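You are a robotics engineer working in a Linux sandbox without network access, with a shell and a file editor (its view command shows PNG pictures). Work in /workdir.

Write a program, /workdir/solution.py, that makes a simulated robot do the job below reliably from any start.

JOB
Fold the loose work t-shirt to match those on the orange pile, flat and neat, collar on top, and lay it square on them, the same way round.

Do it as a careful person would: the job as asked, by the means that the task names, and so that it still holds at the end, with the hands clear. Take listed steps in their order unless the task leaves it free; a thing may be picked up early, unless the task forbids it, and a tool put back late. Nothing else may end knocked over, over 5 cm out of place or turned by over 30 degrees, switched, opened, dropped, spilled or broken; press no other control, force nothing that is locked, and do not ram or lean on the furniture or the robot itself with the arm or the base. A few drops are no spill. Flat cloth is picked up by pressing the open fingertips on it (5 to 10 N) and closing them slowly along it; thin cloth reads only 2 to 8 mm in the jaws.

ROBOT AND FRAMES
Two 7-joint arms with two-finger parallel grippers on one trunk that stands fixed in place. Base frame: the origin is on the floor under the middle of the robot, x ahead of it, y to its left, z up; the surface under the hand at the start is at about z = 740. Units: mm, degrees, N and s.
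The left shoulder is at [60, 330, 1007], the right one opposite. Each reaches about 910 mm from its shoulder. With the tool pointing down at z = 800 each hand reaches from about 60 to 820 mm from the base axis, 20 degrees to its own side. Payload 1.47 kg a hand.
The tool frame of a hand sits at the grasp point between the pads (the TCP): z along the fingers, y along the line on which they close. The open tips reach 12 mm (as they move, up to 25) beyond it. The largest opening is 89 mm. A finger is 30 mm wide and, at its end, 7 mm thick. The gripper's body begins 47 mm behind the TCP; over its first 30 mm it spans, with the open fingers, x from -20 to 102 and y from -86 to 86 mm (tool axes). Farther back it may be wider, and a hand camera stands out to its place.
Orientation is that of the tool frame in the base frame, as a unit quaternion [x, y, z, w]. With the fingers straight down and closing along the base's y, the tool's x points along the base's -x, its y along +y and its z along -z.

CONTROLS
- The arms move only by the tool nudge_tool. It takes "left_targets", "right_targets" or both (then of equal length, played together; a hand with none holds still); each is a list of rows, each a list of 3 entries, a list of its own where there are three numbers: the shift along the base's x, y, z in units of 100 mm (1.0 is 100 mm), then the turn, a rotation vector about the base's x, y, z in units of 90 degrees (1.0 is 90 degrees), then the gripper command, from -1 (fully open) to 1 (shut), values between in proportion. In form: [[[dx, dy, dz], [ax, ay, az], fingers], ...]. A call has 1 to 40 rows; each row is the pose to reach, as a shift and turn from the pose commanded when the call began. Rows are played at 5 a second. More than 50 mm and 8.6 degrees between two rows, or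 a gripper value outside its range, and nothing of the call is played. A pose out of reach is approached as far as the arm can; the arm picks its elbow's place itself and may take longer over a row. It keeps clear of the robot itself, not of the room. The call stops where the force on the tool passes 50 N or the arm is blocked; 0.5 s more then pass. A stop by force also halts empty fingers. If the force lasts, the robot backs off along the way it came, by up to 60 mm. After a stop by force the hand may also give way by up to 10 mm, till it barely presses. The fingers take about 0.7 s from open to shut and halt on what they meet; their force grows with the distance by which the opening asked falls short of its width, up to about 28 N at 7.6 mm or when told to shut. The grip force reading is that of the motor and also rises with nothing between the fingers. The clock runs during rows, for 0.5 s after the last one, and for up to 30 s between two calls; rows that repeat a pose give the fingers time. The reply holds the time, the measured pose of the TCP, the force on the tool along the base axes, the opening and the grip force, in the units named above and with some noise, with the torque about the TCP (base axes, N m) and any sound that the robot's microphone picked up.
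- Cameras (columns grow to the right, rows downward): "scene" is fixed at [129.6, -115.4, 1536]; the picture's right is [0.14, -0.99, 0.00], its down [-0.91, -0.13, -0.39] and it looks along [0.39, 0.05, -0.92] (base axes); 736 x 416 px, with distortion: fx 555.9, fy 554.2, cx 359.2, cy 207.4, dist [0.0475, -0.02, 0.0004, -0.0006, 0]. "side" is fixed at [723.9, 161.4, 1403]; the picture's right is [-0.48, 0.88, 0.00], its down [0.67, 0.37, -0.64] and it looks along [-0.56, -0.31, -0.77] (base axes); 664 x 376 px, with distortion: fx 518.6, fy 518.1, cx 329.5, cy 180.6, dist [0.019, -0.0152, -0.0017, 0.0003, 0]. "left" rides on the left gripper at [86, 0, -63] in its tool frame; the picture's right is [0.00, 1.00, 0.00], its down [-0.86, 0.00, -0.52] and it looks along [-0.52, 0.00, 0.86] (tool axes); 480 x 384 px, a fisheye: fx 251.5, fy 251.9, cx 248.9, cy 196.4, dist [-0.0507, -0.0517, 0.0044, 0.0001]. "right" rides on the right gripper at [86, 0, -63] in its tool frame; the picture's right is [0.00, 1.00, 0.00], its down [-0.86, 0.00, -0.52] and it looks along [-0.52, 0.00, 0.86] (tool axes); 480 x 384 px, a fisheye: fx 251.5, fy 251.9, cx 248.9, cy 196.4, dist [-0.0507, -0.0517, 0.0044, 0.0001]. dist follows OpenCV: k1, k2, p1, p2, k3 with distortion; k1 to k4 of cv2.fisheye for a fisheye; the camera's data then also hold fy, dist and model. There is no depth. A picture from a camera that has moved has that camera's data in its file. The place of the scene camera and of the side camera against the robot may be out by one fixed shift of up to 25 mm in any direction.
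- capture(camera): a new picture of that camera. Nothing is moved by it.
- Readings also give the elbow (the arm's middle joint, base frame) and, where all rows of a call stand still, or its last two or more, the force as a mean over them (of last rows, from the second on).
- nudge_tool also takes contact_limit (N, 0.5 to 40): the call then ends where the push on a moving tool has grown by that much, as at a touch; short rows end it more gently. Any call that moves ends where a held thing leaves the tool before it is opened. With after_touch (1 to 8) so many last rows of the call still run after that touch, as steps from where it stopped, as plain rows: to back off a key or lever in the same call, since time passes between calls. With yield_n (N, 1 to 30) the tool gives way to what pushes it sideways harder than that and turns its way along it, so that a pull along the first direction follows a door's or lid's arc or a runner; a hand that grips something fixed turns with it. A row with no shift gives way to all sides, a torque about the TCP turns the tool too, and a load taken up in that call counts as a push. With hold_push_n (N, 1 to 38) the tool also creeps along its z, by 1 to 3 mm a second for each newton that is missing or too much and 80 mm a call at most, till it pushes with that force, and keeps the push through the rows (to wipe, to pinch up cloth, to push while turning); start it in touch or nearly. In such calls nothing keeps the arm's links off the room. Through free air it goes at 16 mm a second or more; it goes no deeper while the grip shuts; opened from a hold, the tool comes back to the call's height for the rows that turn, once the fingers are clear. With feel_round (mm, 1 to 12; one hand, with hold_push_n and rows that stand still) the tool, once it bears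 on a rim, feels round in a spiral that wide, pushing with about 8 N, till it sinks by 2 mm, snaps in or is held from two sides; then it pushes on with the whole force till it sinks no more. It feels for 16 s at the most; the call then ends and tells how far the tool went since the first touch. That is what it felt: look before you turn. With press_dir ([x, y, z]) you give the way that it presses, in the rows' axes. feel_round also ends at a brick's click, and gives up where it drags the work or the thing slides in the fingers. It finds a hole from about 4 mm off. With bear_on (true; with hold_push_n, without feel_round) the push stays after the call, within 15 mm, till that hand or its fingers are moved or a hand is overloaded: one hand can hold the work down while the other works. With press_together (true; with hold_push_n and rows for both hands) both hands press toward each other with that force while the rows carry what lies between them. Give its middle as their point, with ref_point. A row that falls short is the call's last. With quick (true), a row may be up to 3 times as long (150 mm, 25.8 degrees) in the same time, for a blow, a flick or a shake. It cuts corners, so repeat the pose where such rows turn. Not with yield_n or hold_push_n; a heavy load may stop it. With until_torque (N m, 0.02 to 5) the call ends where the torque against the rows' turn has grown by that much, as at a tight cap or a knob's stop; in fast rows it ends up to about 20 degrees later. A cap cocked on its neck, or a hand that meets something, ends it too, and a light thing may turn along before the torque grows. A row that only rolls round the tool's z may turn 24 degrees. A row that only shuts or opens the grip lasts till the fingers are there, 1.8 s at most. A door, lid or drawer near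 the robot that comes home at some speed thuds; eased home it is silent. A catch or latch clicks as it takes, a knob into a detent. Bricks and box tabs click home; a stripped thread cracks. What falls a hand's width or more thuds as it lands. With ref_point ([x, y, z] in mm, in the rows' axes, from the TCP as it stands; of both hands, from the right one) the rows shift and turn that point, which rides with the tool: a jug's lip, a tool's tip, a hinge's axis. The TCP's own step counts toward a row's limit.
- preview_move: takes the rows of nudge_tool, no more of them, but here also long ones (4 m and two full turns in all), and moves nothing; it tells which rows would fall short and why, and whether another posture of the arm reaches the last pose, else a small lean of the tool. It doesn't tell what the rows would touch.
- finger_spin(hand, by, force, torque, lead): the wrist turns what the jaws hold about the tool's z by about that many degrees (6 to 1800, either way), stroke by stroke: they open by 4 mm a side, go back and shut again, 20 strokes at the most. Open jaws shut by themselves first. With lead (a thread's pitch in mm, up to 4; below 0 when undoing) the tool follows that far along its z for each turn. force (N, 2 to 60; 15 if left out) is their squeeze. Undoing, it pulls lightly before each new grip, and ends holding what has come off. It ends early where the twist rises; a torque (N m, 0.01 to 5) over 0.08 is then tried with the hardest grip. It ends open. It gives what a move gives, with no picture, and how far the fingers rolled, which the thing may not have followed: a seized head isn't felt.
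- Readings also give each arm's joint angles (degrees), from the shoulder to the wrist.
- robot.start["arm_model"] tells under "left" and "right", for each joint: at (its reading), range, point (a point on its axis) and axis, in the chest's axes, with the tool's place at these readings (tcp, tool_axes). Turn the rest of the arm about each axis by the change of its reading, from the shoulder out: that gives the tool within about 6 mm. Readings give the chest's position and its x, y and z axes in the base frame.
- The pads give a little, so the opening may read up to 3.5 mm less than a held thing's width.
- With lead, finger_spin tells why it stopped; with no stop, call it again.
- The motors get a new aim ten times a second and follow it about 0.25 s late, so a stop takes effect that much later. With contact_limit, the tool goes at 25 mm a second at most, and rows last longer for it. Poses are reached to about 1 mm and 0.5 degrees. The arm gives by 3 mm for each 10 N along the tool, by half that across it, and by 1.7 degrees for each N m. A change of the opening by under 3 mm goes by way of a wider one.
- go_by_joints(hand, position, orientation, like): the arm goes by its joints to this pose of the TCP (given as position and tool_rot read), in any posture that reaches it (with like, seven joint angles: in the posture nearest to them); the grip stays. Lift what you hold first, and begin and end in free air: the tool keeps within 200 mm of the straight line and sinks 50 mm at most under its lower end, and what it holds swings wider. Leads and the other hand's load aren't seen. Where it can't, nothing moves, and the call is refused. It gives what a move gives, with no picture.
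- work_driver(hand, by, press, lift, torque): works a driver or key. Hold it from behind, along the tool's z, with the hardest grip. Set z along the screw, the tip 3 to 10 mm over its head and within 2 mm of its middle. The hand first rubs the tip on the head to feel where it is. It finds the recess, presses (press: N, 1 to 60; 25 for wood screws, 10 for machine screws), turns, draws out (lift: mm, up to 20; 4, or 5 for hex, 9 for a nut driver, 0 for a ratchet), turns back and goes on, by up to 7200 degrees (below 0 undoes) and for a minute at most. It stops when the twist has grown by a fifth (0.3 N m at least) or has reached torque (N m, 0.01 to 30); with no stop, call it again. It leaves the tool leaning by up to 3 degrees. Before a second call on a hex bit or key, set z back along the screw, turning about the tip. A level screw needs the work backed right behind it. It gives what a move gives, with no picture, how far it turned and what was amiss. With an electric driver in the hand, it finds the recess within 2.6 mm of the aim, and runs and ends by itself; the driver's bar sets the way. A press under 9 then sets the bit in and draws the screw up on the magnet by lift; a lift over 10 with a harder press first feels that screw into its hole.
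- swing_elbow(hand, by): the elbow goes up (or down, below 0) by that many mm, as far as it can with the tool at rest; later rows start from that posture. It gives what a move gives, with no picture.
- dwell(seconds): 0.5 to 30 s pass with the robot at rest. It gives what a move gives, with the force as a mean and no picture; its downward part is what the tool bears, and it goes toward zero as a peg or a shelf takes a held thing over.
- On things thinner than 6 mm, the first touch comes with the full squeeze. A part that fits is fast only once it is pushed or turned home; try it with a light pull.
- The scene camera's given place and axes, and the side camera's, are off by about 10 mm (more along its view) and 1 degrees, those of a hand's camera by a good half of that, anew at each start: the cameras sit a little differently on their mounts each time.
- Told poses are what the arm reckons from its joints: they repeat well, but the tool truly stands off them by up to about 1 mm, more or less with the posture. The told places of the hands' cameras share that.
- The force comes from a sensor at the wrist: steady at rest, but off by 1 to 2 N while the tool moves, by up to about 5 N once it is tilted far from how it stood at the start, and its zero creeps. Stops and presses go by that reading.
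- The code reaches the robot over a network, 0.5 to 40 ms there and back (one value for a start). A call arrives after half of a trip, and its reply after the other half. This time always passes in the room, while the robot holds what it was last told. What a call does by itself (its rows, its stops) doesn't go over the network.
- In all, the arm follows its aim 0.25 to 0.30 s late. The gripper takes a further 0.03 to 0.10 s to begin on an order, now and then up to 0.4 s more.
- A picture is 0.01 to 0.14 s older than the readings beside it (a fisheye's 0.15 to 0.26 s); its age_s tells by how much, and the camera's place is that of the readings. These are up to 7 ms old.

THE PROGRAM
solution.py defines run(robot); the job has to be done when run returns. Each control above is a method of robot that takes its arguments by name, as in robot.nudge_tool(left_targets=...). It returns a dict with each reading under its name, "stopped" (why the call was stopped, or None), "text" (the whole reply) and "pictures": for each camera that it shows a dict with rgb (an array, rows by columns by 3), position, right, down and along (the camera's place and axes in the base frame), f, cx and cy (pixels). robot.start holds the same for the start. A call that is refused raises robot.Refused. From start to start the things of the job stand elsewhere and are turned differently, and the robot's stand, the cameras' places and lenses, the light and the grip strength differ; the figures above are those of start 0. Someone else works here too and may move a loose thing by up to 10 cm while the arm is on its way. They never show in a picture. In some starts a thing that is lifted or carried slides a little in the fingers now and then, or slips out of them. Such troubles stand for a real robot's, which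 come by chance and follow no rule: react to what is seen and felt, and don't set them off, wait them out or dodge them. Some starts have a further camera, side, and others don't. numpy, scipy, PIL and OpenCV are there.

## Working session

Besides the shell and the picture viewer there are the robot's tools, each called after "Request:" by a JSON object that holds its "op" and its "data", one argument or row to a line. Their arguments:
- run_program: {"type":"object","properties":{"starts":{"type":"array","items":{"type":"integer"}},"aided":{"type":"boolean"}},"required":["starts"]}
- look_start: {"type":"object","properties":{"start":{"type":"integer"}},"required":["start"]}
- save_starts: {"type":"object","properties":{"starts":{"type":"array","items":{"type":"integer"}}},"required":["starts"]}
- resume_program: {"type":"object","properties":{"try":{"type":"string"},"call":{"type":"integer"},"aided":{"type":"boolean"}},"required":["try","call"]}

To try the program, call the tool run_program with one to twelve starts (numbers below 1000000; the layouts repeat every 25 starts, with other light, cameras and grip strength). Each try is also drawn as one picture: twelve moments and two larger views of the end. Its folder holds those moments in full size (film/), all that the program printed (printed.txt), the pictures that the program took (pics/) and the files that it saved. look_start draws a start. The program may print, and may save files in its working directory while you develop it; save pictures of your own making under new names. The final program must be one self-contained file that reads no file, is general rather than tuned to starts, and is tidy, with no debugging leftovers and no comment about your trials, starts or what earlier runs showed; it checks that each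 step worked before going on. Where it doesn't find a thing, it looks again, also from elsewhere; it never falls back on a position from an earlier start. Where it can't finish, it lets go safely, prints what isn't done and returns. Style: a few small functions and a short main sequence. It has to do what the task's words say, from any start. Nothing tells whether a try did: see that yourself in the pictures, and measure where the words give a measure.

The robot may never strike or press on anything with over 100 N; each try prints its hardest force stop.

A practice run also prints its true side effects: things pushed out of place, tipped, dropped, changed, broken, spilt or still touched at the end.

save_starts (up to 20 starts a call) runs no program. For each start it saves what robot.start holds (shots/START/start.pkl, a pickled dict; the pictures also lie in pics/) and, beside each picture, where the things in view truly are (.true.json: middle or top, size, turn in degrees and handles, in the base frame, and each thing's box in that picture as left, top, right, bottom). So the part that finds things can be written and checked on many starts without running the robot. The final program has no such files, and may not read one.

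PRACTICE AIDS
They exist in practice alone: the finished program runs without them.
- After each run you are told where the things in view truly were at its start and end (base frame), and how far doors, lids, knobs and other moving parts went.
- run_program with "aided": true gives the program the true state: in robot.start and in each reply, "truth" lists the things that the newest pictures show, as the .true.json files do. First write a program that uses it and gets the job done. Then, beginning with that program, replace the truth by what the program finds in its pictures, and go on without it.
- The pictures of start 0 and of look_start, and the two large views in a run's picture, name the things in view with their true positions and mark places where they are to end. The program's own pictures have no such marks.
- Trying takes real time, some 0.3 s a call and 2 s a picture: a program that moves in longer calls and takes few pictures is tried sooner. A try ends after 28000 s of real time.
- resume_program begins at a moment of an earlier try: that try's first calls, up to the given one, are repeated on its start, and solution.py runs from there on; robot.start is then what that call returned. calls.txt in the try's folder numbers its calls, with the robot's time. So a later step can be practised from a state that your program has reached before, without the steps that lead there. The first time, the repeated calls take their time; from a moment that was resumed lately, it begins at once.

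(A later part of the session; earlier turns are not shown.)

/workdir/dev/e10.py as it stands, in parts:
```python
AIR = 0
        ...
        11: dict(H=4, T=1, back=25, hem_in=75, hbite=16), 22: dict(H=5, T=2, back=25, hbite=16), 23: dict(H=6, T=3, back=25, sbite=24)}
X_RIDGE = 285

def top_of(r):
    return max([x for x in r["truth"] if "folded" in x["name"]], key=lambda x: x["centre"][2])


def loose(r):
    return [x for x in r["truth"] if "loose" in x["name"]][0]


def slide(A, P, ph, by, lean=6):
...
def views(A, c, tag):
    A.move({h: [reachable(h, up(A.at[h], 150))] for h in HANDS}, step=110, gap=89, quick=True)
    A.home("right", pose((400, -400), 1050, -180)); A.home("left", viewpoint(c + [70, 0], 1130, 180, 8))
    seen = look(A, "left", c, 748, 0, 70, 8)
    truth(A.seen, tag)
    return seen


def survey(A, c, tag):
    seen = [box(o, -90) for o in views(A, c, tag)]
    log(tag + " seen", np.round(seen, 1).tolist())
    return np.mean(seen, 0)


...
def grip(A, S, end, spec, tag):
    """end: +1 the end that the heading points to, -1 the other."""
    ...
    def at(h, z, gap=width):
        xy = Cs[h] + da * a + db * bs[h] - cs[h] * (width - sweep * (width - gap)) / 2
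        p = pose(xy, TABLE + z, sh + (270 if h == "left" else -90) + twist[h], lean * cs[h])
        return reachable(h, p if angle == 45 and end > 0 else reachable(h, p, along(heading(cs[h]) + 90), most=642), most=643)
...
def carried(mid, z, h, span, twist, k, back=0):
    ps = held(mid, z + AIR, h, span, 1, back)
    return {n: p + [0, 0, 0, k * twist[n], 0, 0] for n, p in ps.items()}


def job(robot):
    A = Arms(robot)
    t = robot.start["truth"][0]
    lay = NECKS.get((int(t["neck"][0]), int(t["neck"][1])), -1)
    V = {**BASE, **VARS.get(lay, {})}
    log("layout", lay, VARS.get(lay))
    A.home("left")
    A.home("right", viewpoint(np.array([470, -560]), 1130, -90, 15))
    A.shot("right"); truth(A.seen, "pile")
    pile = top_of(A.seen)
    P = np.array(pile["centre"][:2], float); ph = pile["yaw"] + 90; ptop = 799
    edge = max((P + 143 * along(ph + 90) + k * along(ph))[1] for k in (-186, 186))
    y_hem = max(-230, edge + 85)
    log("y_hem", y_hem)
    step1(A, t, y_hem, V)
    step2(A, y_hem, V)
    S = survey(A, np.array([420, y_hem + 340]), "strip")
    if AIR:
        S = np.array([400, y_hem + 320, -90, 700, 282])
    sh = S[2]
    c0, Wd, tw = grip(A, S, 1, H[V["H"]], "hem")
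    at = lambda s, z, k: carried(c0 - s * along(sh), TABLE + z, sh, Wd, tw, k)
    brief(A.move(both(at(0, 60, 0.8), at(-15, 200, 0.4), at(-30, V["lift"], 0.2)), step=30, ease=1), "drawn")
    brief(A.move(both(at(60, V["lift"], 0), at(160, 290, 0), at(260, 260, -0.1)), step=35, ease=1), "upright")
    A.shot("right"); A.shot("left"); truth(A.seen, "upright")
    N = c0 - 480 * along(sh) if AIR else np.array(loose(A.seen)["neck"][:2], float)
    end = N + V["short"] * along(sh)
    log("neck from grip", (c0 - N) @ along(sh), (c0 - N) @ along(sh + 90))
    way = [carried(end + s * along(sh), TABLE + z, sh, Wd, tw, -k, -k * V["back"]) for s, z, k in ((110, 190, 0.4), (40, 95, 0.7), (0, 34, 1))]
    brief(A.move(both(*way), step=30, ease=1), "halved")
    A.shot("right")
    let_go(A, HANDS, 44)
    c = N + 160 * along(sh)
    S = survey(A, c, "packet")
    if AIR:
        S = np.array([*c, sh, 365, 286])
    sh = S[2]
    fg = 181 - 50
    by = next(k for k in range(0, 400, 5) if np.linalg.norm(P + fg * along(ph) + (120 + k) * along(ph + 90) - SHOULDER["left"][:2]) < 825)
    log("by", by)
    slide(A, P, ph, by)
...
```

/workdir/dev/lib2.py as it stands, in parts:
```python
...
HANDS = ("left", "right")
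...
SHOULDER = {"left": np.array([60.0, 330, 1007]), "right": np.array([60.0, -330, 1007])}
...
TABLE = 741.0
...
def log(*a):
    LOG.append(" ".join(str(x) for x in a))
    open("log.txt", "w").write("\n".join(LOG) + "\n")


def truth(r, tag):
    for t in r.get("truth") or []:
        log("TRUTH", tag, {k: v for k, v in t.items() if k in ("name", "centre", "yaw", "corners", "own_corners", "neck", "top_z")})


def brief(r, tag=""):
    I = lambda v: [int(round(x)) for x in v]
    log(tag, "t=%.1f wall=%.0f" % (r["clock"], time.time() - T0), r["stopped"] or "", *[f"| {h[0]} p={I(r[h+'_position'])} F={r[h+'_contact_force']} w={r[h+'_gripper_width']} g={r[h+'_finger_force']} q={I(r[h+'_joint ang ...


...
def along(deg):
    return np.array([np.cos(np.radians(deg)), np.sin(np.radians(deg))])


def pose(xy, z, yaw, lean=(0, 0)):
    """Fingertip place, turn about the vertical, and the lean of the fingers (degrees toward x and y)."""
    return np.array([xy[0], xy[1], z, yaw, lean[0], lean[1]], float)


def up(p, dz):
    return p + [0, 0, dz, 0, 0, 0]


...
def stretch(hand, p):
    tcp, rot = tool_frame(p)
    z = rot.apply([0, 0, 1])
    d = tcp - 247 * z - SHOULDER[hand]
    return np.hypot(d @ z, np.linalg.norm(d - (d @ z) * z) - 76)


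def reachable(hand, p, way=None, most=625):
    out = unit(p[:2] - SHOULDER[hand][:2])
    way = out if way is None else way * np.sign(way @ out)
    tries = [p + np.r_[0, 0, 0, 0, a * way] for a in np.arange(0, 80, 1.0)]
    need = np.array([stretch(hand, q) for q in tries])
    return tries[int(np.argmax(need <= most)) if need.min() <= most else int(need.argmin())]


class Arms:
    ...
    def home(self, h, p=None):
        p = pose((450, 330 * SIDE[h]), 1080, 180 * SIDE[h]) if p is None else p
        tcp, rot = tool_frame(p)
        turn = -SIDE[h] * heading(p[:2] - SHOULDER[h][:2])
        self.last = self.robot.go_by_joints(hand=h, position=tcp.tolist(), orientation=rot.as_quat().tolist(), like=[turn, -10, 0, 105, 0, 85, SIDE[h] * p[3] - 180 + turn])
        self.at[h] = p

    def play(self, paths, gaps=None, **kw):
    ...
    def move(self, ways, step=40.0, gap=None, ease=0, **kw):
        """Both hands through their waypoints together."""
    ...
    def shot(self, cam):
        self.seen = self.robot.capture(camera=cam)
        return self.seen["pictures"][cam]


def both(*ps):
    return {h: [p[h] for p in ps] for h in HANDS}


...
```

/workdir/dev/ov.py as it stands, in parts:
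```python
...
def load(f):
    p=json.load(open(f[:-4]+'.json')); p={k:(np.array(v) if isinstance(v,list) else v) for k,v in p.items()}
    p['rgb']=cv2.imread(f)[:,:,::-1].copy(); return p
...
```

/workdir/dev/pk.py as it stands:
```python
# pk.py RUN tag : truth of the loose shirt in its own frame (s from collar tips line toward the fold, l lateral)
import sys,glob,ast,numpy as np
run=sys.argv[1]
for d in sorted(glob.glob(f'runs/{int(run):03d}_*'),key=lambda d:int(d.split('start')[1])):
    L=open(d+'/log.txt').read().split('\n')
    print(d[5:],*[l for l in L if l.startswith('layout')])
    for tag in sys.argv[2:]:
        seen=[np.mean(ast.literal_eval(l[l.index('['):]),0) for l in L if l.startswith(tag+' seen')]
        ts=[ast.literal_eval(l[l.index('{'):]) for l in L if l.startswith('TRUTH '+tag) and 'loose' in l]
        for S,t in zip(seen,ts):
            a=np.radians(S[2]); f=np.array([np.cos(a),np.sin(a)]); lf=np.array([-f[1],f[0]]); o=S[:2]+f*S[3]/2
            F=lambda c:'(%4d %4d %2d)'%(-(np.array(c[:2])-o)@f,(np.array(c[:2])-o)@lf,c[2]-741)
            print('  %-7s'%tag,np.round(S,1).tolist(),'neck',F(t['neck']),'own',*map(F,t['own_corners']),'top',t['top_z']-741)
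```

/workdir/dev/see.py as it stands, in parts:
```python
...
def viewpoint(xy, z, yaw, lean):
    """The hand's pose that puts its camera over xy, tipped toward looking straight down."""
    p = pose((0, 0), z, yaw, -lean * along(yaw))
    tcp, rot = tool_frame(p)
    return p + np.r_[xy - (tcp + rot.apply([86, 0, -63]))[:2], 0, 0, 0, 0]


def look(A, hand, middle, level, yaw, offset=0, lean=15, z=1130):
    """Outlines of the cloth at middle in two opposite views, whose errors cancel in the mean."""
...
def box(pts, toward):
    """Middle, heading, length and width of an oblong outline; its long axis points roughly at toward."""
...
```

View /workdir/dev/m.png

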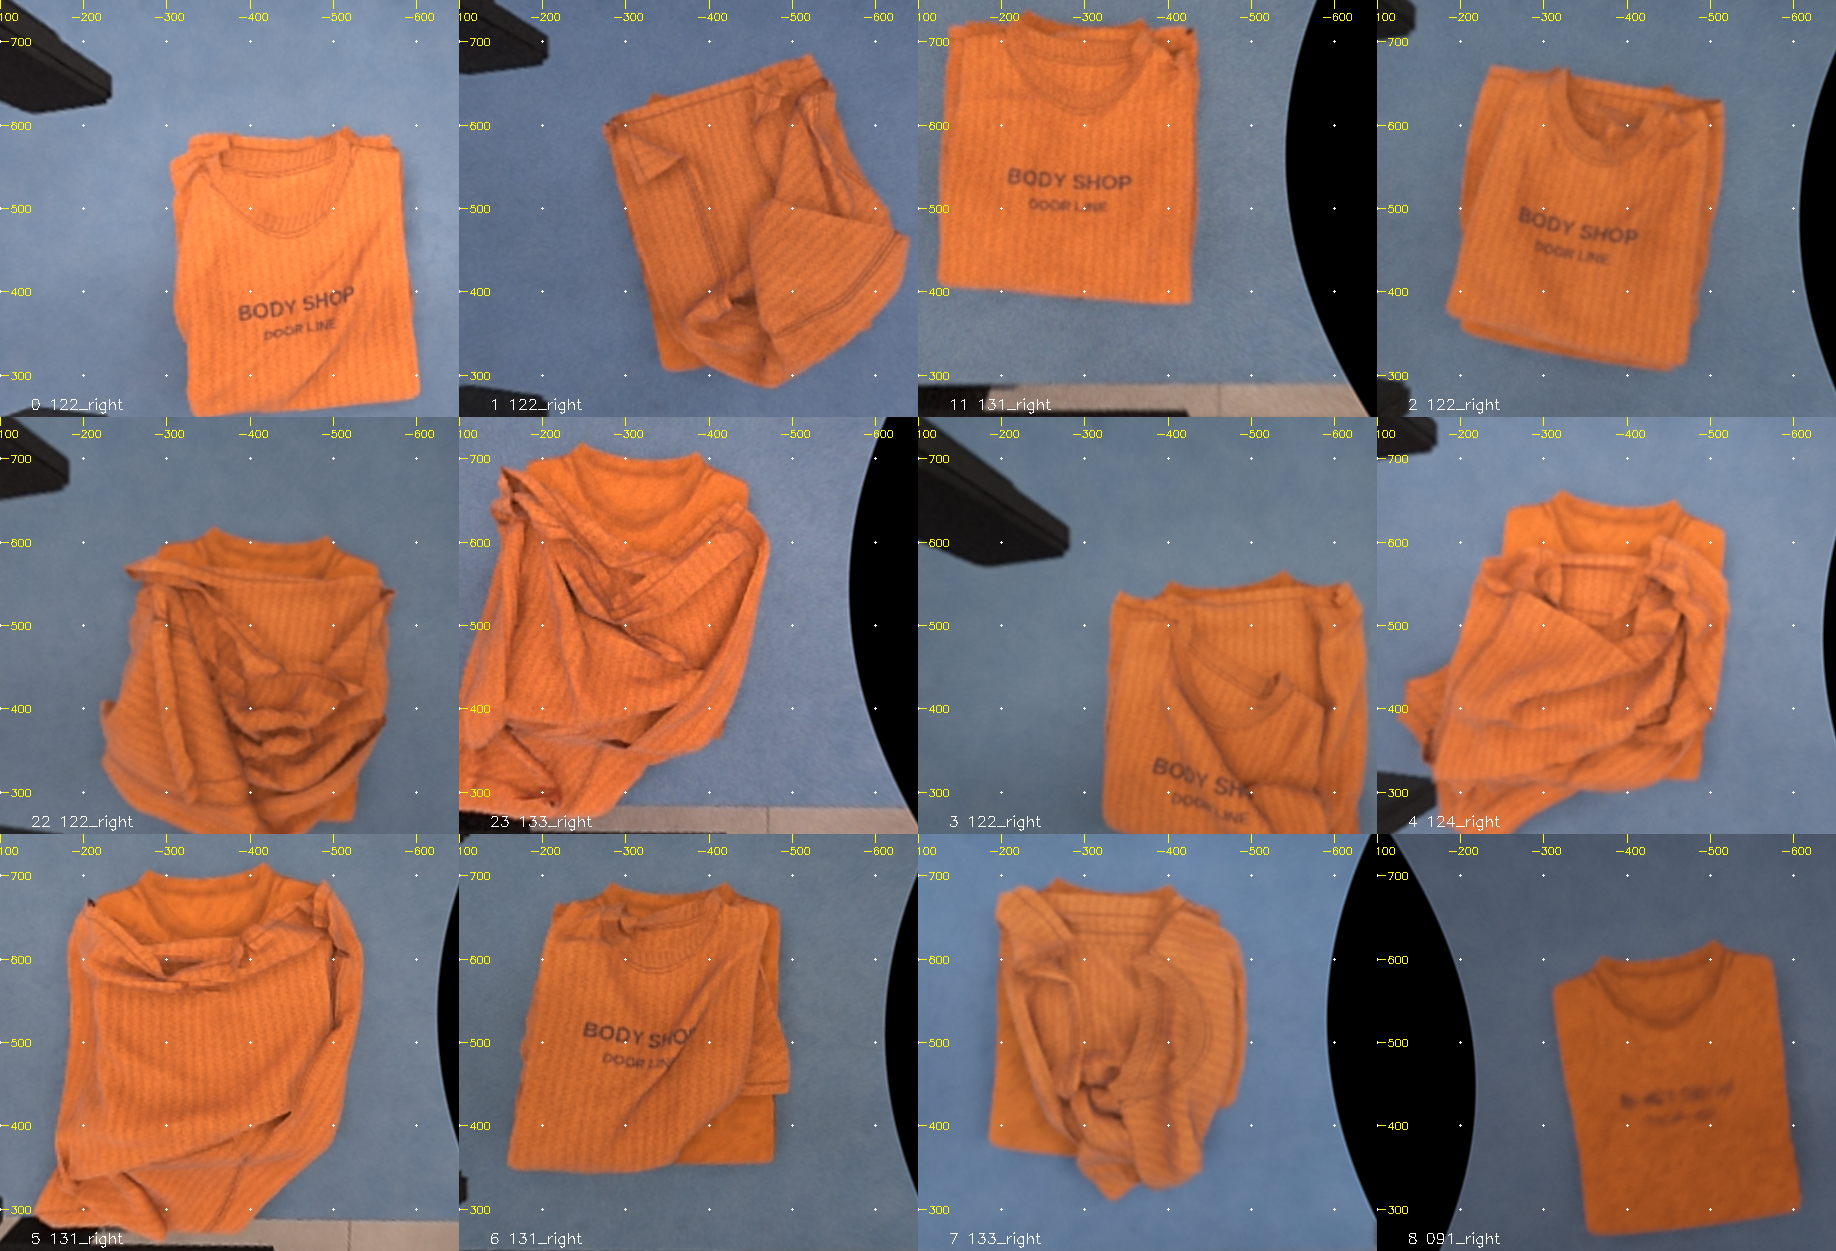

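```bash
cd /workdir; python - <<'E'
import sys,glob,cv2,numpy as np
rows=[]
for s in (0,11,2):
    L=sorted(glob.glob(f'runs/021_start{s}/pics/*_left.png')); R=sorted(glob.glob(f'runs/021_start{s}/pics/*_right.png'))
    ims=[cv2.imread(f) for f in (L[10],L[11],L[12],L[13],L[15])]
    rows.append(np.hstack([cv2.resize(i,(400,320),interpolation=cv2.INTER_AREA) for i in ims]))
    ims=[cv2.imread(f) for f in (L[9],R[-7],R[-6],R[-5],R[-3])]
    rows.append(np.hstack([cv2.resize(i,(400,320),interpolation=cv2.INTER_AREA) for i in ims]))
cv2.imwrite('dev/m.png',np.vstack(rows))
E
python dev/pk.py 21 strip packet | cut -c1-200; for s in 0 11 2; do grep -v TRUTH runs/021_start$s/log.txt | tail -14 | sed 's/q=\[[^]]*\]//g' | cut -c1-230; done
```

```text
021_start0 layout 0 {'H': 1, 'T': 1}
  strip   [410.9, 104.8, -90.7, 698.8, 275.3, 1.2] neck ( 678   10  1) own (  15   75 12) (  21  -36 16) ( 549   72  6) ( 532  -52 19) top 28.0
  packet  [412.8, 71.6, -93.2, 362.4, 288.2, 2.8] neck ( 341    2  1) own ( 338   84 14) ( 313  -70  7) ( 213   66  4) ( 192  -56 19) top 43.0
021_start1 layout 1 {'H': 2, 'T': 2, 'hem_in': 95}
  strip   [412.6, 99.8, -93.4, 699.2, 270.8, -0.6] neck ( 682   -2  1) own (  12   58 11) (  25  -23 18) ( 556   66  7) ( 538  -54 23) top 27.0
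  packet  [421.6, 84.4, -93.2, 357.5, 279.6, 2.6] neck ( 339    3  1) own ( 337   85 14) ( 305  -78  7) ( 213   69  6) ( 198  -52 19) top 38.0
021_start2 layout 2 {'H': 3, 'T': 3, 'sbite': 38}
  strip   [409.8, 103.2, -91.0, 718.6, 281.5, 1.0] neck ( 691   10  1) own (  17   48 12) (  30  -50  7) ( 557   71  8) ( 555  -56 14) top 45.0
  packet  [417.0, 89.6, -93.4, 377.8, 304.6, 3.1] neck ( 351    0  1) own ( 334   78 10) ( 314  -96  7) ( 220   65  7) ( 215  -59 11) top 47.0
021_start3 layout 3 {'H': 4, 'T': 4, 'sbite': 24}
  strip   [408.5, 102.6, -93.7, 700.8, 275.6, -0.1] neck ( 682   -3  1) own (  18   44 12) (  17  -36 10) ( 552   66  4) ( 546  -56 28) top 28.0
  packet  [408.0, 75.0, -91.8, 360.8, 320.2, 3.0] neck ( 341   15  1) own ( 330  113 11) ( 322 -106  8) ( 209   79  4) ( 209  -39 21) top 42.0
021_start4 layout 4 {'H': 5, 'T': 5, 'sleeve': 'cuff', 'sbite': 14}
  strip   [408.4, 103.9, -90.7, 697.0, 275.8, 0.8] neck ( 678    5  1) own (  14   40 12) (  18  -38 18) ( 546   70  4) ( 545  -76 23) top 34.0
  packet  [394.4, 54.6, -93.3, 348.0, 349.8, 3.0] neck ( 327    5  1) own ( 243  128 33) ( 287 -102  7) ( 197   75  4) ( 188  -77 13) top 56.0
021_start5 layout 5 {'H': 6, 'T': 6, 'sleeve': 'cuff', 'sbite': 18}
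  strip   [408.3, 94.5, -90.4, 702.3, 279.2, 1.7] neck ( 683   13  1) own (  10   65 10) (  24  -40 15) ( 552   74  4) ( 550  -78 22) top 30.0
  packet  [394.9, 54.6, -87.8, 337.2, 343.6, -15.3] neck ( 316    6  1) own ( 286  156  6) ( 296 -138 10) ( 186   71  4) ( 179  -82 17) top 59.0
021_start6 layout 6 {'H': 1, 'T': 4, 'back': 25, 'end_lean': -20}
  strip   [412.2, 98.2, -91.8, 679.3, 264.8, -0.2] neck ( 671    8  1) own (  15   89 10) (  14  -32  8) ( 539   73  4) ( 548  -38 20) top 41.0
  packet  [421.4, 81.8, -91.6, 359.9, 275.5, 2.3] neck ( 346    3  1) own ( 285  119 12) ( 308  -70  5) ( 215   66  4) ( 222  -42 17) top 55.0
021_start7 layout 7 {'H': 2, 'T': 5, 'back': 25, 'hem_in': 95, 'end_lean': -20, 'sleeve': 'cuff', 'sbite': 22}
  strip   [409.8, 93.9, -90.8, 710.6, 276.5, 1.5] neck ( 687    9  1) own (  17   55 12) (  27  -27 15) ( 562   77  5) ( 554  -59 33) top 35.0
  packet  [424.7, 89.4, -88.9, 358.5, 286.0, 0.6] neck ( 335    4  1) own ( 333  114 10) ( 301  -87  6) ( 211   70  4) ( 206  -71 21) top 41.0
021_start8 layout 8 {'H': 3, 'T': 6, 'back': 25, 'hem_in': 75, 'sbite': 38, 'end_lean': -20}
  strip   [416.8, 102.8, -90.9, 691.2, 272.5, 1.2] neck ( 674    7  1) own (  10   57 16) (  11  -57  7) ( 536   72  4) ( 548  -23 19) top 39.0
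  packet  [348.4, 95.6, -111.5, 451.6, 255.6, -11.4] neck ( 423  -14  1) own (  -4  -32 11) ( 359 -109  9) ( 300   73  4) ( 296  -24 19) top 58.0
021_start11 layout 11 {'H': 4, 'T': 1, 'back': 25, 'hem_in': 75, 'hbite': 16}
  strip   [419.2, 101.8, -90.8, 683.0, 275.0, 0.3] neck ( 674    0  1) own (   9   49 10) (   9  -61  7) ( 536   65  4) ( 538  -48 26) top 30.0
  packet  [407.5, 77.8, -92.4, 352.4, 303.8, 2.7] neck ( 339   -6  1) own ( 330   75  5) ( 315 -105  7) ( 205   64  4) ( 205  -49 22) top 42.0
021_start22 layout 22 {'H': 5, 'T': 2, 'back': 25, 'hbite': 16}
  strip   [411.4, 100.2, -91.9, 705.7, 273.6, 0.4] neck ( 684    1  1) own (  16   46 12) (  25  -31 15) ( 555   71  4) ( 541  -68 28) top 28.0
  packet  [384.8, 55.0, -93.2, 363.4, 356.0, 1.1] neck ( 342    7  1) own ( 328  125 17) ( 305 -136 13) ( 214   78  4) ( 198  -59 26) top 53.0
021_start23 layout 23 {'H': 6, 'T': 3, 'back': 25, 'sbite': 24}
  strip   [416.1, 118.3, -90.4, 681.4, 270.2, 1.6] neck ( 672    9  1) own (   0   70 10) (   6  -46 15) ( 541   73  4) ( 529  -62 32) top 32.0
  packet  [385.6, 77.9, -91.4, 331.0, 343.0, -0.2] neck ( 317   13  1) own ( 314  115 26) ( 301 -129 12) ( 186   78  4) ( 174  -59 22) top 53.0
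by 115
down t=138.0 wall=2143  | l p=[428, 70, 1154] F=[0.0, 0.2, -0.2] w=88.8 g=0.1  | r p=[438, -765, 758] F=[0.0, 0.1, 0.4] w=88.4 g=0.0 
pushed t=141.0 wall=2151  | l p=[428, 70, 1154] F=[0.0, 0.4, -0.2] w=88.8 g=0.1  | r p=[430, -620, 758] F=[-0.3, -1.4, 0.2] w=88.4 g=0.7 
tail corner left [544. 227.] moved [-23. -18.]
tail corner right [278. 237.] moved [ -1. -23.]
tail pinch t=162.1 wall=2324  | l p=[524, 190, 772] F=[-0.3, 2.4, 7.2] w=6.7 g=10.3  | r p=[297, 202, 773] F=[0.4, 2.3, 11.1] w=7.0 g=25.0 
hanging t=165.8 wall=2427  | l p=[511, 2, 1161] F=[-0.2, 0.3, -0.4] w=4.8 g=28.0  | r p=[283, 9, 1158] F=[0.1, 0.3, -0.9] w=5.9 g=21.6 
over pile t=171.5 wall=2527  | l p=[238, -345, 1178] F=[-0.7, 0.9, -0.4] w=4.8 g=27.3  | r p=[252, -585, 1181] F=[-0.2, 0.9, -0.3] w=5.9 g=20.6 
landed t=175.9 wall=2611  | l p=[527, -326, 843] F=[-0.4, 0.5, 1.1] w=4.8 g=28.0  | r p=[549, -566, 846] F=[-1.3, 1.0, 1.1] w=5.9 g=21.6 
let go t=178.3 wall=2661  | l p=[526, -326, 912] F=[-0.6, 1.3, 0.3] w=43.7 g=0.2  | r p=[548, -564, 916] F=[-0.1, 0.3, 0.0] w=44.0 g=0.1 
end seen [[409.0, -455.3, 5.6, 340.8, 275.7, -1.8], [427.4, -451.1, 4.4, 339.9, 275.8, -0.7]]
end t=188.2 wall=2678  | l p=[451, 249, 1076] F=[0.1, 0.3, 0.0] w=88.8 g=0.0  | r p=[420, -391, 1154] F=[0.1, 0.2, -0.1] w=88.4 g=0.1 
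down t=194.7 wall=2685  | l p=[451, 249, 1076] F=[-0.1, 0.2, -0.1] w=88.8 g=0.1  | r p=[407, -270, 757] F=[-0.1, 0.2, 0.0] w=88.4 g=0.0 
pushed t=197.7 wall=2749  | l p=[451, 249, 1076] F=[0.0, 0.2, 0.4] w=88.8 g=0.1  | r p=[417, -421, 759] F=[-1.0, 3.3, 2.4] w=88.8 g=0.9 
by 210
down t=156.8 wall=2320  | l p=[413, 76, 1154] F=[-0.1, -0.3, -0.1] w=88.7 g=0.1  | r p=[524, -681, 758] F=[-0.1, 0.3, -0.3] w=88.7 g=0.1 
pushed t=161.1 wall=2328  | l p=[413, 76, 1154] F=[0.1, -0.3, -0.1] w=88.7 g=0.1  | r p=[549, -443, 758] F=[0.2, -1.4, -0.1] w=88.7 g=0.1 
tail corner left [544. 235.] moved [-22. -12.]
tail corner right [255. 231.] moved [ -8. -29.]
tail pinch t=181.6 wall=2451  | l p=[524, 198, 774] F=[-0.3, 1.6, 10.5] w=7.6 g=11.2  | r p=[274, 196, 773] F=[0.0, 2.2, 9.9] w=7.6 g=24.6 
hanging t=185.0 wall=2518  | l p=[514, 3, 1160] F=[-0.2, -0.2, -0.7] w=5.9 g=6.9  | r p=[264, 9, 1158] F=[0.3, 0.1, -1.3] w=6.8 g=22.6 
over pile t=189.7 wall=2599  | l p=[398, -140, 1181] F=[0.3, -0.4, -0.2] w=5.9 g=6.3  | r p=[378, -393, 1181] F=[0.1, 0.6, -1.0] w=6.5 g=21.6 
landed t=194.5 wall=2706  | l p=[678, -160, 845] F=[-0.8, -0.3, 1.4] w=6.5 g=7.3  | r p=[663, -417, 846] F=[-0.9, 0.9, 1.0] w=6.8 g=22.4 
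let go t=196.9 wall=2747  | l p=[678, -160, 914] F=[0.2, -0.3, 0.2] w=44.5 g=0.0  | r p=[662, -418, 917] F=[0.0, 0.1, -0.2] w=43.6 g=0.0 
end seen [[555.5, -274.2, -2.1, 347.3, 304.5, -0.7], [561.6, -280.8, -1.8, 343.6, 303.8, -0.8]]
end t=205.7 wall=2760  | l p=[449, 250, 1074] F=[-0.1, -0.3, -0.1] w=88.7 g=0.0  | r p=[564, -215, 1153] F=[-0.1, 0.2, 0.0] w=88.7 g=0.0 
down t=212.5 wall=2770  | l p=[449, 250, 1074] F=[0.0, -0.4, -0.1] w=88.7 g=0.1  | r p=[580, -94, 757] F=[-0.1, 0.1, -0.1] w=88.7 g=0.1 
pushed t=216.8 wall=2830  | l p=[449, 250, 1074] F=[-0.1, 0.0, 0.1] w=88.7 g=0.0  | r p=[559, -339, 758] F=[0.8, 1.6, 0.1] w=88.7 g=0.1 
by 225
down t=141.1 wall=2092  | l p=[432, 87, 1155] F=[-0.2, 0.0, -0.1] w=88.8 g=0.1  | r p=[431, -756, 757] F=[0.1, 0.0, 0.0] w=88.4 g=0.1 
pushed t=145.6 wall=2106  | l p=[432, 87, 1155] F=[-0.3, 0.2, -0.2] w=88.8 g=0.1  | r p=[472, -504, 758] F=[-0.9, -2.2, 2.1] w=88.8 g=0.4 
tail corner left [546. 245.] moved [-34. -25.]
tail corner right [292. 259.] moved [ 17. -28.]
tail pinch t=167.0 wall=2285  | l p=[518, 213, 772] F=[1.0, 1.5, 7.9] w=4.3 g=17.1  | r p=[320, 228, 773] F=[-1.1, 1.4, 7.8] w=5.9 g=19.3 
hanging t=170.6 wall=2405  | l p=[502, 28, 1160] F=[-0.5, 0.0, -1.0] w=4.0 g=28.2  | r p=[310, 35, 1159] F=[0.2, 0.2, -0.7] w=5.6 g=18.4 
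over pile t=175.1 wall=2491  | l p=[336, -216, 1182] F=[-0.1, -0.1, -0.9] w=3.6 g=28.5  | r p=[306, -414, 1181] F=[0.1, 0.6, -0.9] w=5.6 g=18.2 
landed t=179.2 wall=2568  | l p=[636, -258, 842] F=[-1.0, 0.0, 0.3] w=3.6 g=27.9  | r p=[614, -462, 847] F=[-0.8, 0.4, 1.3] w=5.9 g=18.4 
let go t=181.6 wall=2614  | l p=[636, -260, 911] F=[0.3, 0.1, -0.8] w=43.6 g=0.1  | r p=[614, -463, 916] F=[0.0, 0.1, -0.3] w=43.9 g=0.1 
end seen [[490.8, -332.0, -7.0, 340.9, 298.0, 4.5], [490.6, -350.9, -8.3, 340.3, 298.3, 4.5]]
end t=190.8 wall=2630  | l p=[451, 250, 1075] F=[0.1, 0.1, 0.0] w=88.8 g=0.2  | r p=[496, -278, 1153] F=[0.2, 0.1, -0.6] w=88.8 g=0.1 
down t=197.4 wall=2639  | l p=[451, 250, 1075] F=[-0.2, 0.4, -0.1] w=88.8 g=0.1  | r p=[525, -158, 758] F=[0.0, 0.4, -0.1] w=88.8 g=0.0 
pushed t=202.0 wall=2747  | l p=[450, 250, 1075] F=[-0.1, 0.3, -0.1] w=88.8 g=0.0  | r p=[483, -415, 759] F=[0.5, 4.1, 2.8] w=88.8 g=0.5 
```

View /workdir/dev/m.png

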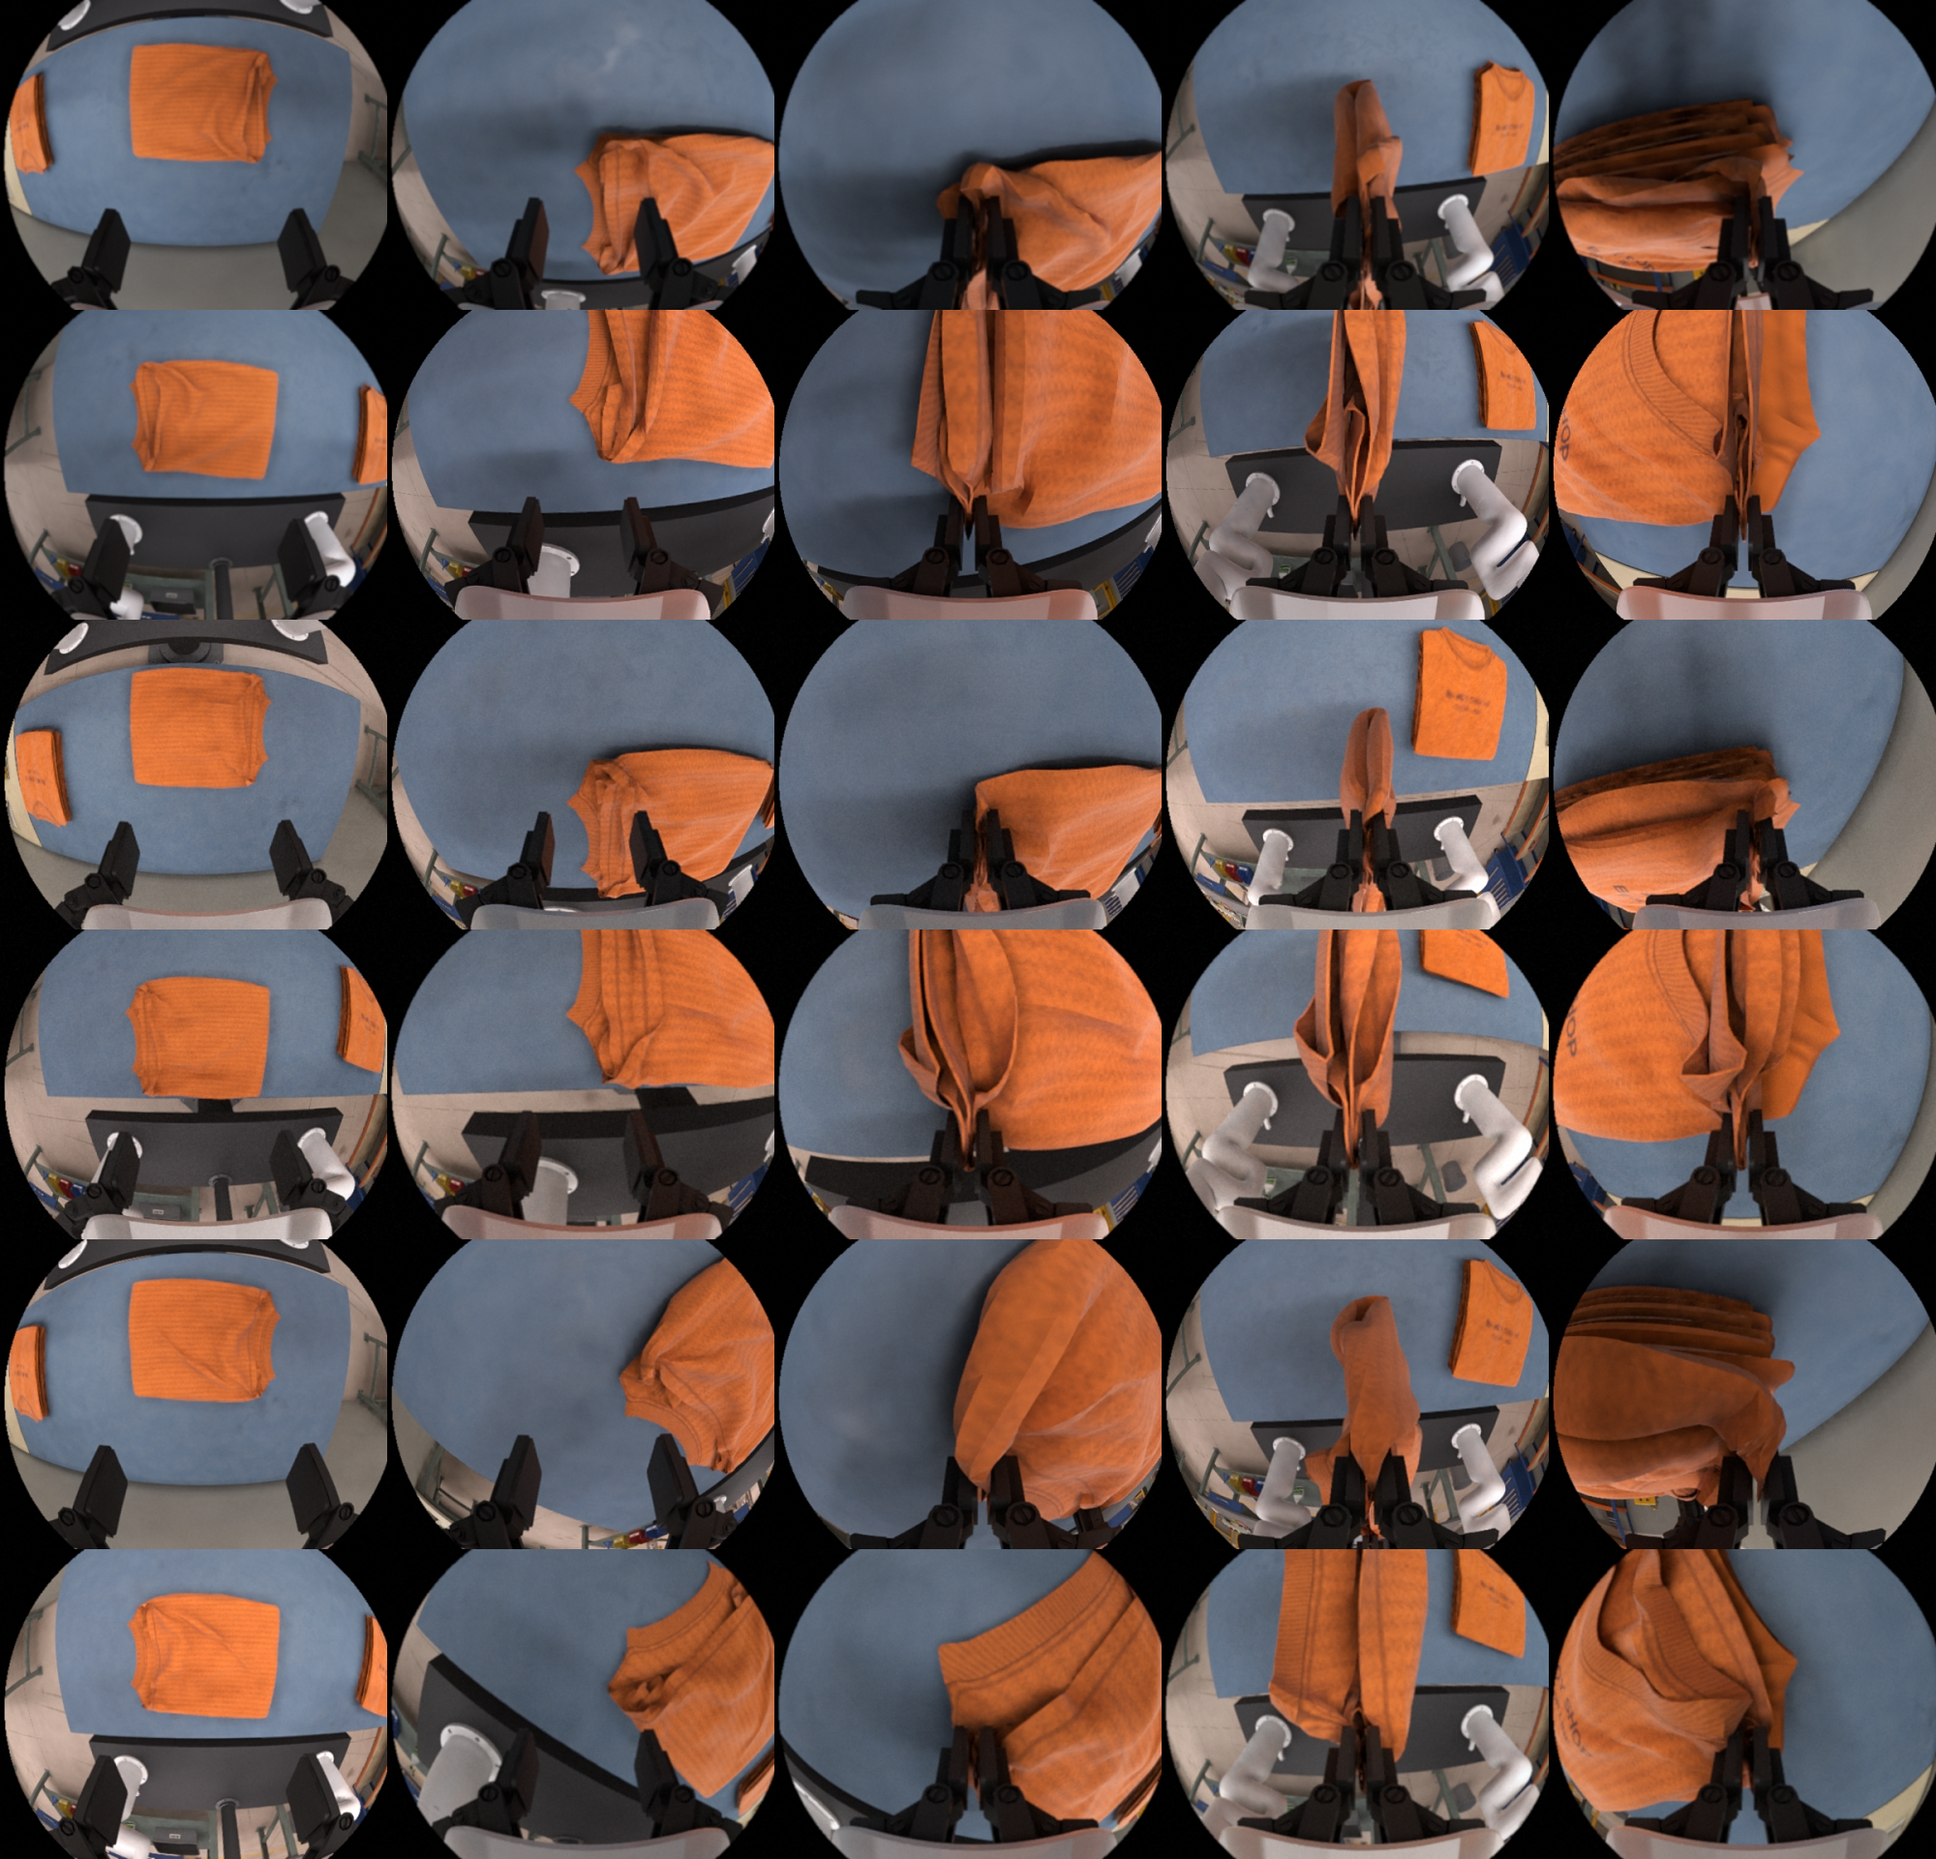

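```bash
cd /workdir; ls shots/0 shots/0/pics; python - <<'E'
import sys,glob,json,numpy as np
exec(open('dev/lib2.py').read())
for s in range(25):
    ts=[]
    for f in glob.glob(f'shots/{s}/pics/*.true.json'):
        d=json.load(open(f)); ts+= d if isinstance(d,list) else d.get('things',[])
    ps=[t for t in ts if 'folded' in t['name']]
    if not ps: print(s,'none'); continue
    p=max(ps,key=lambda x:x['centre'][2]); P=np.array(p['centre'][:2]); ph=p['yaw']+90
    out=[]
    for fs in (170,190,215):
        for by in range(0,420,5):
            q=pose(P+fs*along(ph)+(120+by)*along(ph+90),1130,270)
            if stretch('left',reachable('left',q,most=632))<=633: break
        edge=max((P+(143+by)*along(ph+90)+k*along(ph))[1] for k in (-186,186))
        e=reachable('left',pose(P-160*along(ph)+(120+by)*along(ph+90),820,270),most=628)
        out.append((by,int(edge),int(np.hypot(*reachable('left',q,most=632)[4:])),int(np.hypot(*e[4:]))))
    print(s,P,round(ph),out)
E
```

```text
shots/0:
pics
start.pkl

shots/0/pics:
000_left.json
000_left.png
000_left.true.json
000_right.json
000_right.png
000_right.true.json
000_scene.json
000_scene.png
000_scene.true.json
000_side.json
000_side.png
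000_side.true.json
0 none
1 none
2 none
3 none
4 none
5 none
6 none
7 none
8 [ 456. -574.] 7 [(45, -364, 74, 20), (55, -354, 77, 18), (70, -339, 78, 15)]
9 none
10 none
11 none
12 none
13 none
14 none
15 none
16 none
17 none
18 none
19 none
20 [ 423. -520.] -8 [(40, -312, 77, 2), (60, -293, 79, 0), (90, -263, 77, 0)]
21 none
22 none
23 none
24 none
```

```bash
cd /workdir; python - <<'E'
import sys,glob,json,ast,re,numpy as np
exec(open('dev/lib2.py').read())
piles={}
for d in sorted(glob.glob('runs/0*_start*')):
    s=int(d.split('start')[1])%25
    try: L=open(d+'/log.txt').read().split('\n')
    except: continue
    ps=[]
    for l in L:
        if l.startswith('TRUTH') and 'folded' in l:
            try: ps.append(ast.literal_eval(l[l.index('{'):]))
            except: pass
    if ps and s not in piles: piles[s]=max(ps[:3],key=lambda x:x['centre'][2])
json.dump({s:[*p['centre'][:2],p['yaw']+90] for s,p in piles.items()},open('dev/piles.json','w'))
for s in sorted(piles):
    p=piles[s]; P=np.array(p['centre'][:2]); ph=p['yaw']+90
    out=[]
    for fs in (170,190,215):
        for by in range(0,420,5):
            q=pose(P+fs*along(ph)+(120+by)*along(ph+90),1130,270)
            if stretch('left',reachable('left',q,most=632))<=633: break
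        edge=max((P+(143+by)*along(ph+90)+k*along(ph))[1] for k in (-186,186))
        e=reachable('left',pose(P-160*along(ph)+(120+by)*along(ph+90),820,270),most=628)
        out.append((by,int(edge),int(np.hypot(*reachable('left',q,most=632)[4:])),int(np.hypot(*e[4:]))))
    print(s,P,round(ph),out)
E
```

```text
0 [ 428. -577.] 3 [(45, -379, 77, 17), (60, -364, 75, 13), (75, -349, 79, 11)]
1 [ 534. -583.] 13 [(80, -323, 76, 23), (90, -314, 77, 21), (105, -299, 77, 17)]
2 [ 461. -570.] -9 [(140, -261, 79, 0), (165, -236, 79, 0), (200, -202, 79, 0)]
3 [ 402. -623.] 3 [(70, -400, 79, 20), (85, -385, 76, 17), (100, -370, 78, 14)]
4 [ 460. -599.] -6 [(150, -288, 77, 0), (170, -268, 79, 0), (200, -238, 79, 0)]
5 [ 548. -547.] 4 [(110, -281, 76, 7), (125, -266, 79, 4), (150, -241, 77, 0)]
6 [ 517. -470.] -2 [(40, -280, 77, 0), (60, -260, 79, 0), (90, -230, 78, 0)]
7 [ 515. -501.] -5 [(90, -252, 78, 0), (115, -227, 78, 0), (150, -192, 77, 0)]
8 [ 456. -574.] 7 [(45, -364, 74, 20), (55, -354, 77, 18), (70, -339, 78, 15)]
9 [ 555. -486.] 6 [(45, -279, 79, 9), (65, -259, 76, 4), (85, -239, 79, 1)]
10 [ 404. -609.] 1 [(70, -392, 77, 15), (85, -377, 76, 12), (100, -362, 79, 10)]
11 [ 544. -494.] -6 [(125, -208, 78, 0), (155, -178, 77, 0), (195, -138, 78, 0)]
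12 [ 452. -568.] -5 [(100, -309, 78, 3), (120, -289, 77, 0), (150, -259, 76, 0)]
13 [ 415. -599.] -7 [(115, -320, 78, 2), (135, -300, 78, 0), (160, -275, 79, 0)]
14 [ 464. -519.] -8 [(75, -277, 79, 0), (100, -252, 79, 0), (135, -217, 77, 0)]
15 [ 410. -604.] 4 [(55, -393, 75, 20), (65, -383, 78, 18), (80, -368, 79, 15)]
16 [ 485. -571.] -9 [(170, -232, 78, 0), (200, -203, 77, 0), (235, -168, 79, 0)]
17 [ 445. -596.] -6 [(130, -305, 79, 2), (150, -285, 79, 0), (180, -255, 79, 0)]
18 [ 449. -585.] 0 [(85, -357, 76, 10), (100, -342, 78, 7), (120, -322, 79, 3)]
19 [ 551. -582.] 12 [(95, -310, 79, 19), (110, -295, 75, 17), (125, -281, 77, 13)]
20 [ 423. -520.] -8 [(40, -312, 77, 2), (60, -293, 79, 0), (90, -263, 77, 0)]
21 [ 417. -595.] 0 [(70, -382, 77, 14), (85, -367, 77, 11), (105, -347, 77, 6)]
22 [ 421. -656.] -6 [(175, -320, 79, 4), (195, -300, 79, 0), (225, -270, 76, 0)]
23 [ 529. -457.] -6 [(65, -230, 77, 0), (90, -205, 79, 0), (130, -166, 77, 0)]
24 [ 476. -579.] -2 [(115, -314, 76, 5), (130, -299, 79, 2), (160, -269, 76, 0)]
```

```bash
cd /workdir; python - <<'E'
s=open('dev/e10.py').read()
a=s.index('BASE = '); b=s.index('X_RIDGE = 285')
s=s[:a]+'''BASE = dict(hem_in=85, far=545, az=42, arc=0.7, W=288, extra=15, lift=300, short=-25, end_lean=0, back=0, sleeve="tip", sbite=30, hbite=22, fs=210, dip=25, eback=0)
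# grips: angle of the closing line, inner finger along, across, opening, sweep, lean, force
H = {1: (0, 15, 20, 30, 0, 4, 5), 2: (0, 22, 20, 36, 1, 6, 6)}
F = {1: (0, 51, 22, 36, 0, 0, 5), 2: (0, 38, 22, 42, -1, 8, 5), 3: (0, 38, 22, 46, 0, 8, 5), 4: (0, 30, 22, 40, 1, 9, 6), 5: (0, 60, 22, 48, 0, 0, 7), 6: (0, 26, 22, 32, 0, 10, 4),
     7: (0, 51, 22, 36, 0, 0, 9), 8: (0, 38, 22, 42, -1, 8, 9), 9: (0, 34, 18, 44, 0, 9, 8), 10: (0, 40, 20, 50, 1, 9, 8), 11: (0, 40, 20, 28, 0, 0, 6), 12: (0, 44, 30, 52, 0, 8, 6)}
LOW = dict(fs=180, dip=5)
VARS = {10: dict(H=1, F=1), 11: dict(H=2, F=2, **LOW), 12: dict(H=1, F=3, back=25, eback=15), 13: dict(H=2, F=4), 14: dict(H=1, F=5, eback=15, arc=0.5), 15: dict(H=2, F=6, back=25),
        16: dict(H=2, F=7, eback=20, **LOW), 17: dict(H=1, F=8, arc=0.5, **LOW), 18: dict(H=2, F=9, eback=15, arc=0.9), 20: dict(H=1, F=10, arc=0.9), 21: dict(H=2, F=11, **LOW), 23: dict(H=1, F=12, eback=25, back=25)}
'''+s[b:]
s=s.replace('''    A.home("left")
    A.home("right", viewpoint(np.array([470, -560]), 1130, -90, 15))
    A.shot("right"); truth(A.seen, "pile")
''','''    A.home("left")
    A.home("right", viewpoint(np.array([470, -560]), 1130, -90, 15))
    log("pile seen", np.round([box(c, 0) for c in look(A, "right", np.array([470, -560]), 794, -90)], 1).tolist()); truth(A.seen, "pile")
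''')
s=s.replace('''    log("y_hem", y_hem)
''','''    log("y_hem", y_hem)
    views(A, np.array([530, 50]), "first")
    A.home("left")
''')
a=s.index('    c = N + 160 * along(sh)')
s=s[:a]+'''    c = N + 150 * along(sh)
    S = survey(A, c, "packet")
    if AIR:
        S = np.array([*(N + 130 * along(sh)), sh, 380, 286])
    else:
        N = np.array(loose(A.seen)["neck"][:2], float)
    sh = S[2]
    fold = S[:2] + along(sh) * S[3] / 2
    edge = max((P + 143 * along(ph + 90) + k * along(ph))[1] for k in (-186, 186))
    need = next(k for k in range(0, 400, 5) if np.linalg.norm(P + V["fs"] * along(ph) + (120 + k) * along(ph + 90) - SHOULDER["left"][:2]) < 780 or k > 390)
    by = min(max(need, -370 - P[1]), fold[1] - 105 - edge)
    log("by", by, need, "fold", fold.round())
    slide(A, P, ph, by)
    P0 = P + by * along(ph + 90)
    A.move({"left": [pose((450, 250), 1080, 180)]}, step=110, quick=True)
    log("near seen", np.round([box(c, 0) for c in look(A, "right", P0, 794, -90)], 1).tolist()); truth(A.seen, "near")
    pile = top_of(A.seen)
    P = np.array(pile["centre"][:2], float); ph = pile["yaw"] + 90
    if AIR:
        P = P0
    spec = F[V["F"]]
    c0, Wd, tw = grip(A, S, 1, spec, "fold")
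    L = (fold - N) @ along(sh) + 22 + (fold - c0) @ along(sh) - 10
    log("L", L)
    way = [carried(c0 - s * along(sh), TABLE + z, sh, Wd, tw, 0) for s, z in ((0, 70), (25, 200), (50, 330), (50, 445))]
    brief(A.move(both(*way), step=35, ease=1), "hanging")
    A.shot("left"); A.shot("right"); truth(A.seen, "hanging")
    c1 = c0 - 50 * along(sh)
    om = P + V["fs"] * along(ph)
    way = [carried(c1 + (om - c1) * [k, k ** 2], TABLE + 445 + k * (ptop + L + 25 - TABLE - 445), sh + (ph - sh) * min(1, k * 1.25), Wd, tw, 0, 35 * k) for k in np.linspace(0.1, 1, 10)]
    brief(A.move(both(*way), step=35, ease=3), "over pile")
    A.shot("left"); A.shot("right"); truth(A.seen, "over")
    fe = -181 + 22
    rows = ((V["fs"], L - V["dip"], 35), (V["fs"] - 55, L - V["dip"] - 25, 35), (fe + 175, 200, 30), (fe + 70, 100, 15 + V["eback"] / 2), (fe + 25, 52, 5 + 0.8 * V["eback"]), (fe, 26, V["eback"]))
    way = [carried(P + f * along(ph), ptop + z, ph, Wd, tw, 0, b) for f, z, b in rows]
    brief(A.move(both(*way), step=30, ease=1), "landed")
    A.shot("left"); A.shot("right"); truth(A.seen, "landed")
    A.play({h: [A.at[h] - np.r_[k * along(ph), 0, 0, 0, 0] for k in (4, 12)] for h in HANDS}, {h: [32] for h in HANDS})
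    brief(A.move({h: [reachable(h, up(A.at[h], 70) - np.r_[15 * along(ph), 0, 0, 0, 0], most=635)] for h in HANDS}, step=20), "let go")
    A.move({"left": [up(A.at["left"], 80) + [60, 80, 0, 0, 0, 0], pose((450, 250), 1050, 200)], "right": [up(A.at["right"], 80) + [40, 0, 0, 0, 0, 0], pose(P, 1100, -130)]}, step=110, gap=89, quick=True)
    A.home("right", viewpoint(P, 1130, -90, 15))
    log("end seen", np.round([box(c, 0) for c in look(A, "right", P, ptop + 10, -90)], 1).tolist()); truth(A.seen, "placed")
    brief(A.last, "end")
    slide(A, P, ph, -by - 6)
    A.move({"right": [reachable("right", viewpoint(P - by * along(ph + 90), 1130, -90, 15))]}, step=110, quick=True)
    A.shot("right"); truth(A.seen, "back")
'''
open('dev/e11.py','w').write(s)
E
sed 's/^AIR = 0/AIR = 40/' dev/e11.py > /tmp/e.py; cat dev/lib2.py dev/see.py /tmp/e.py > solution.py; python -m py_compile solution.py
```

```text
(no output)
```

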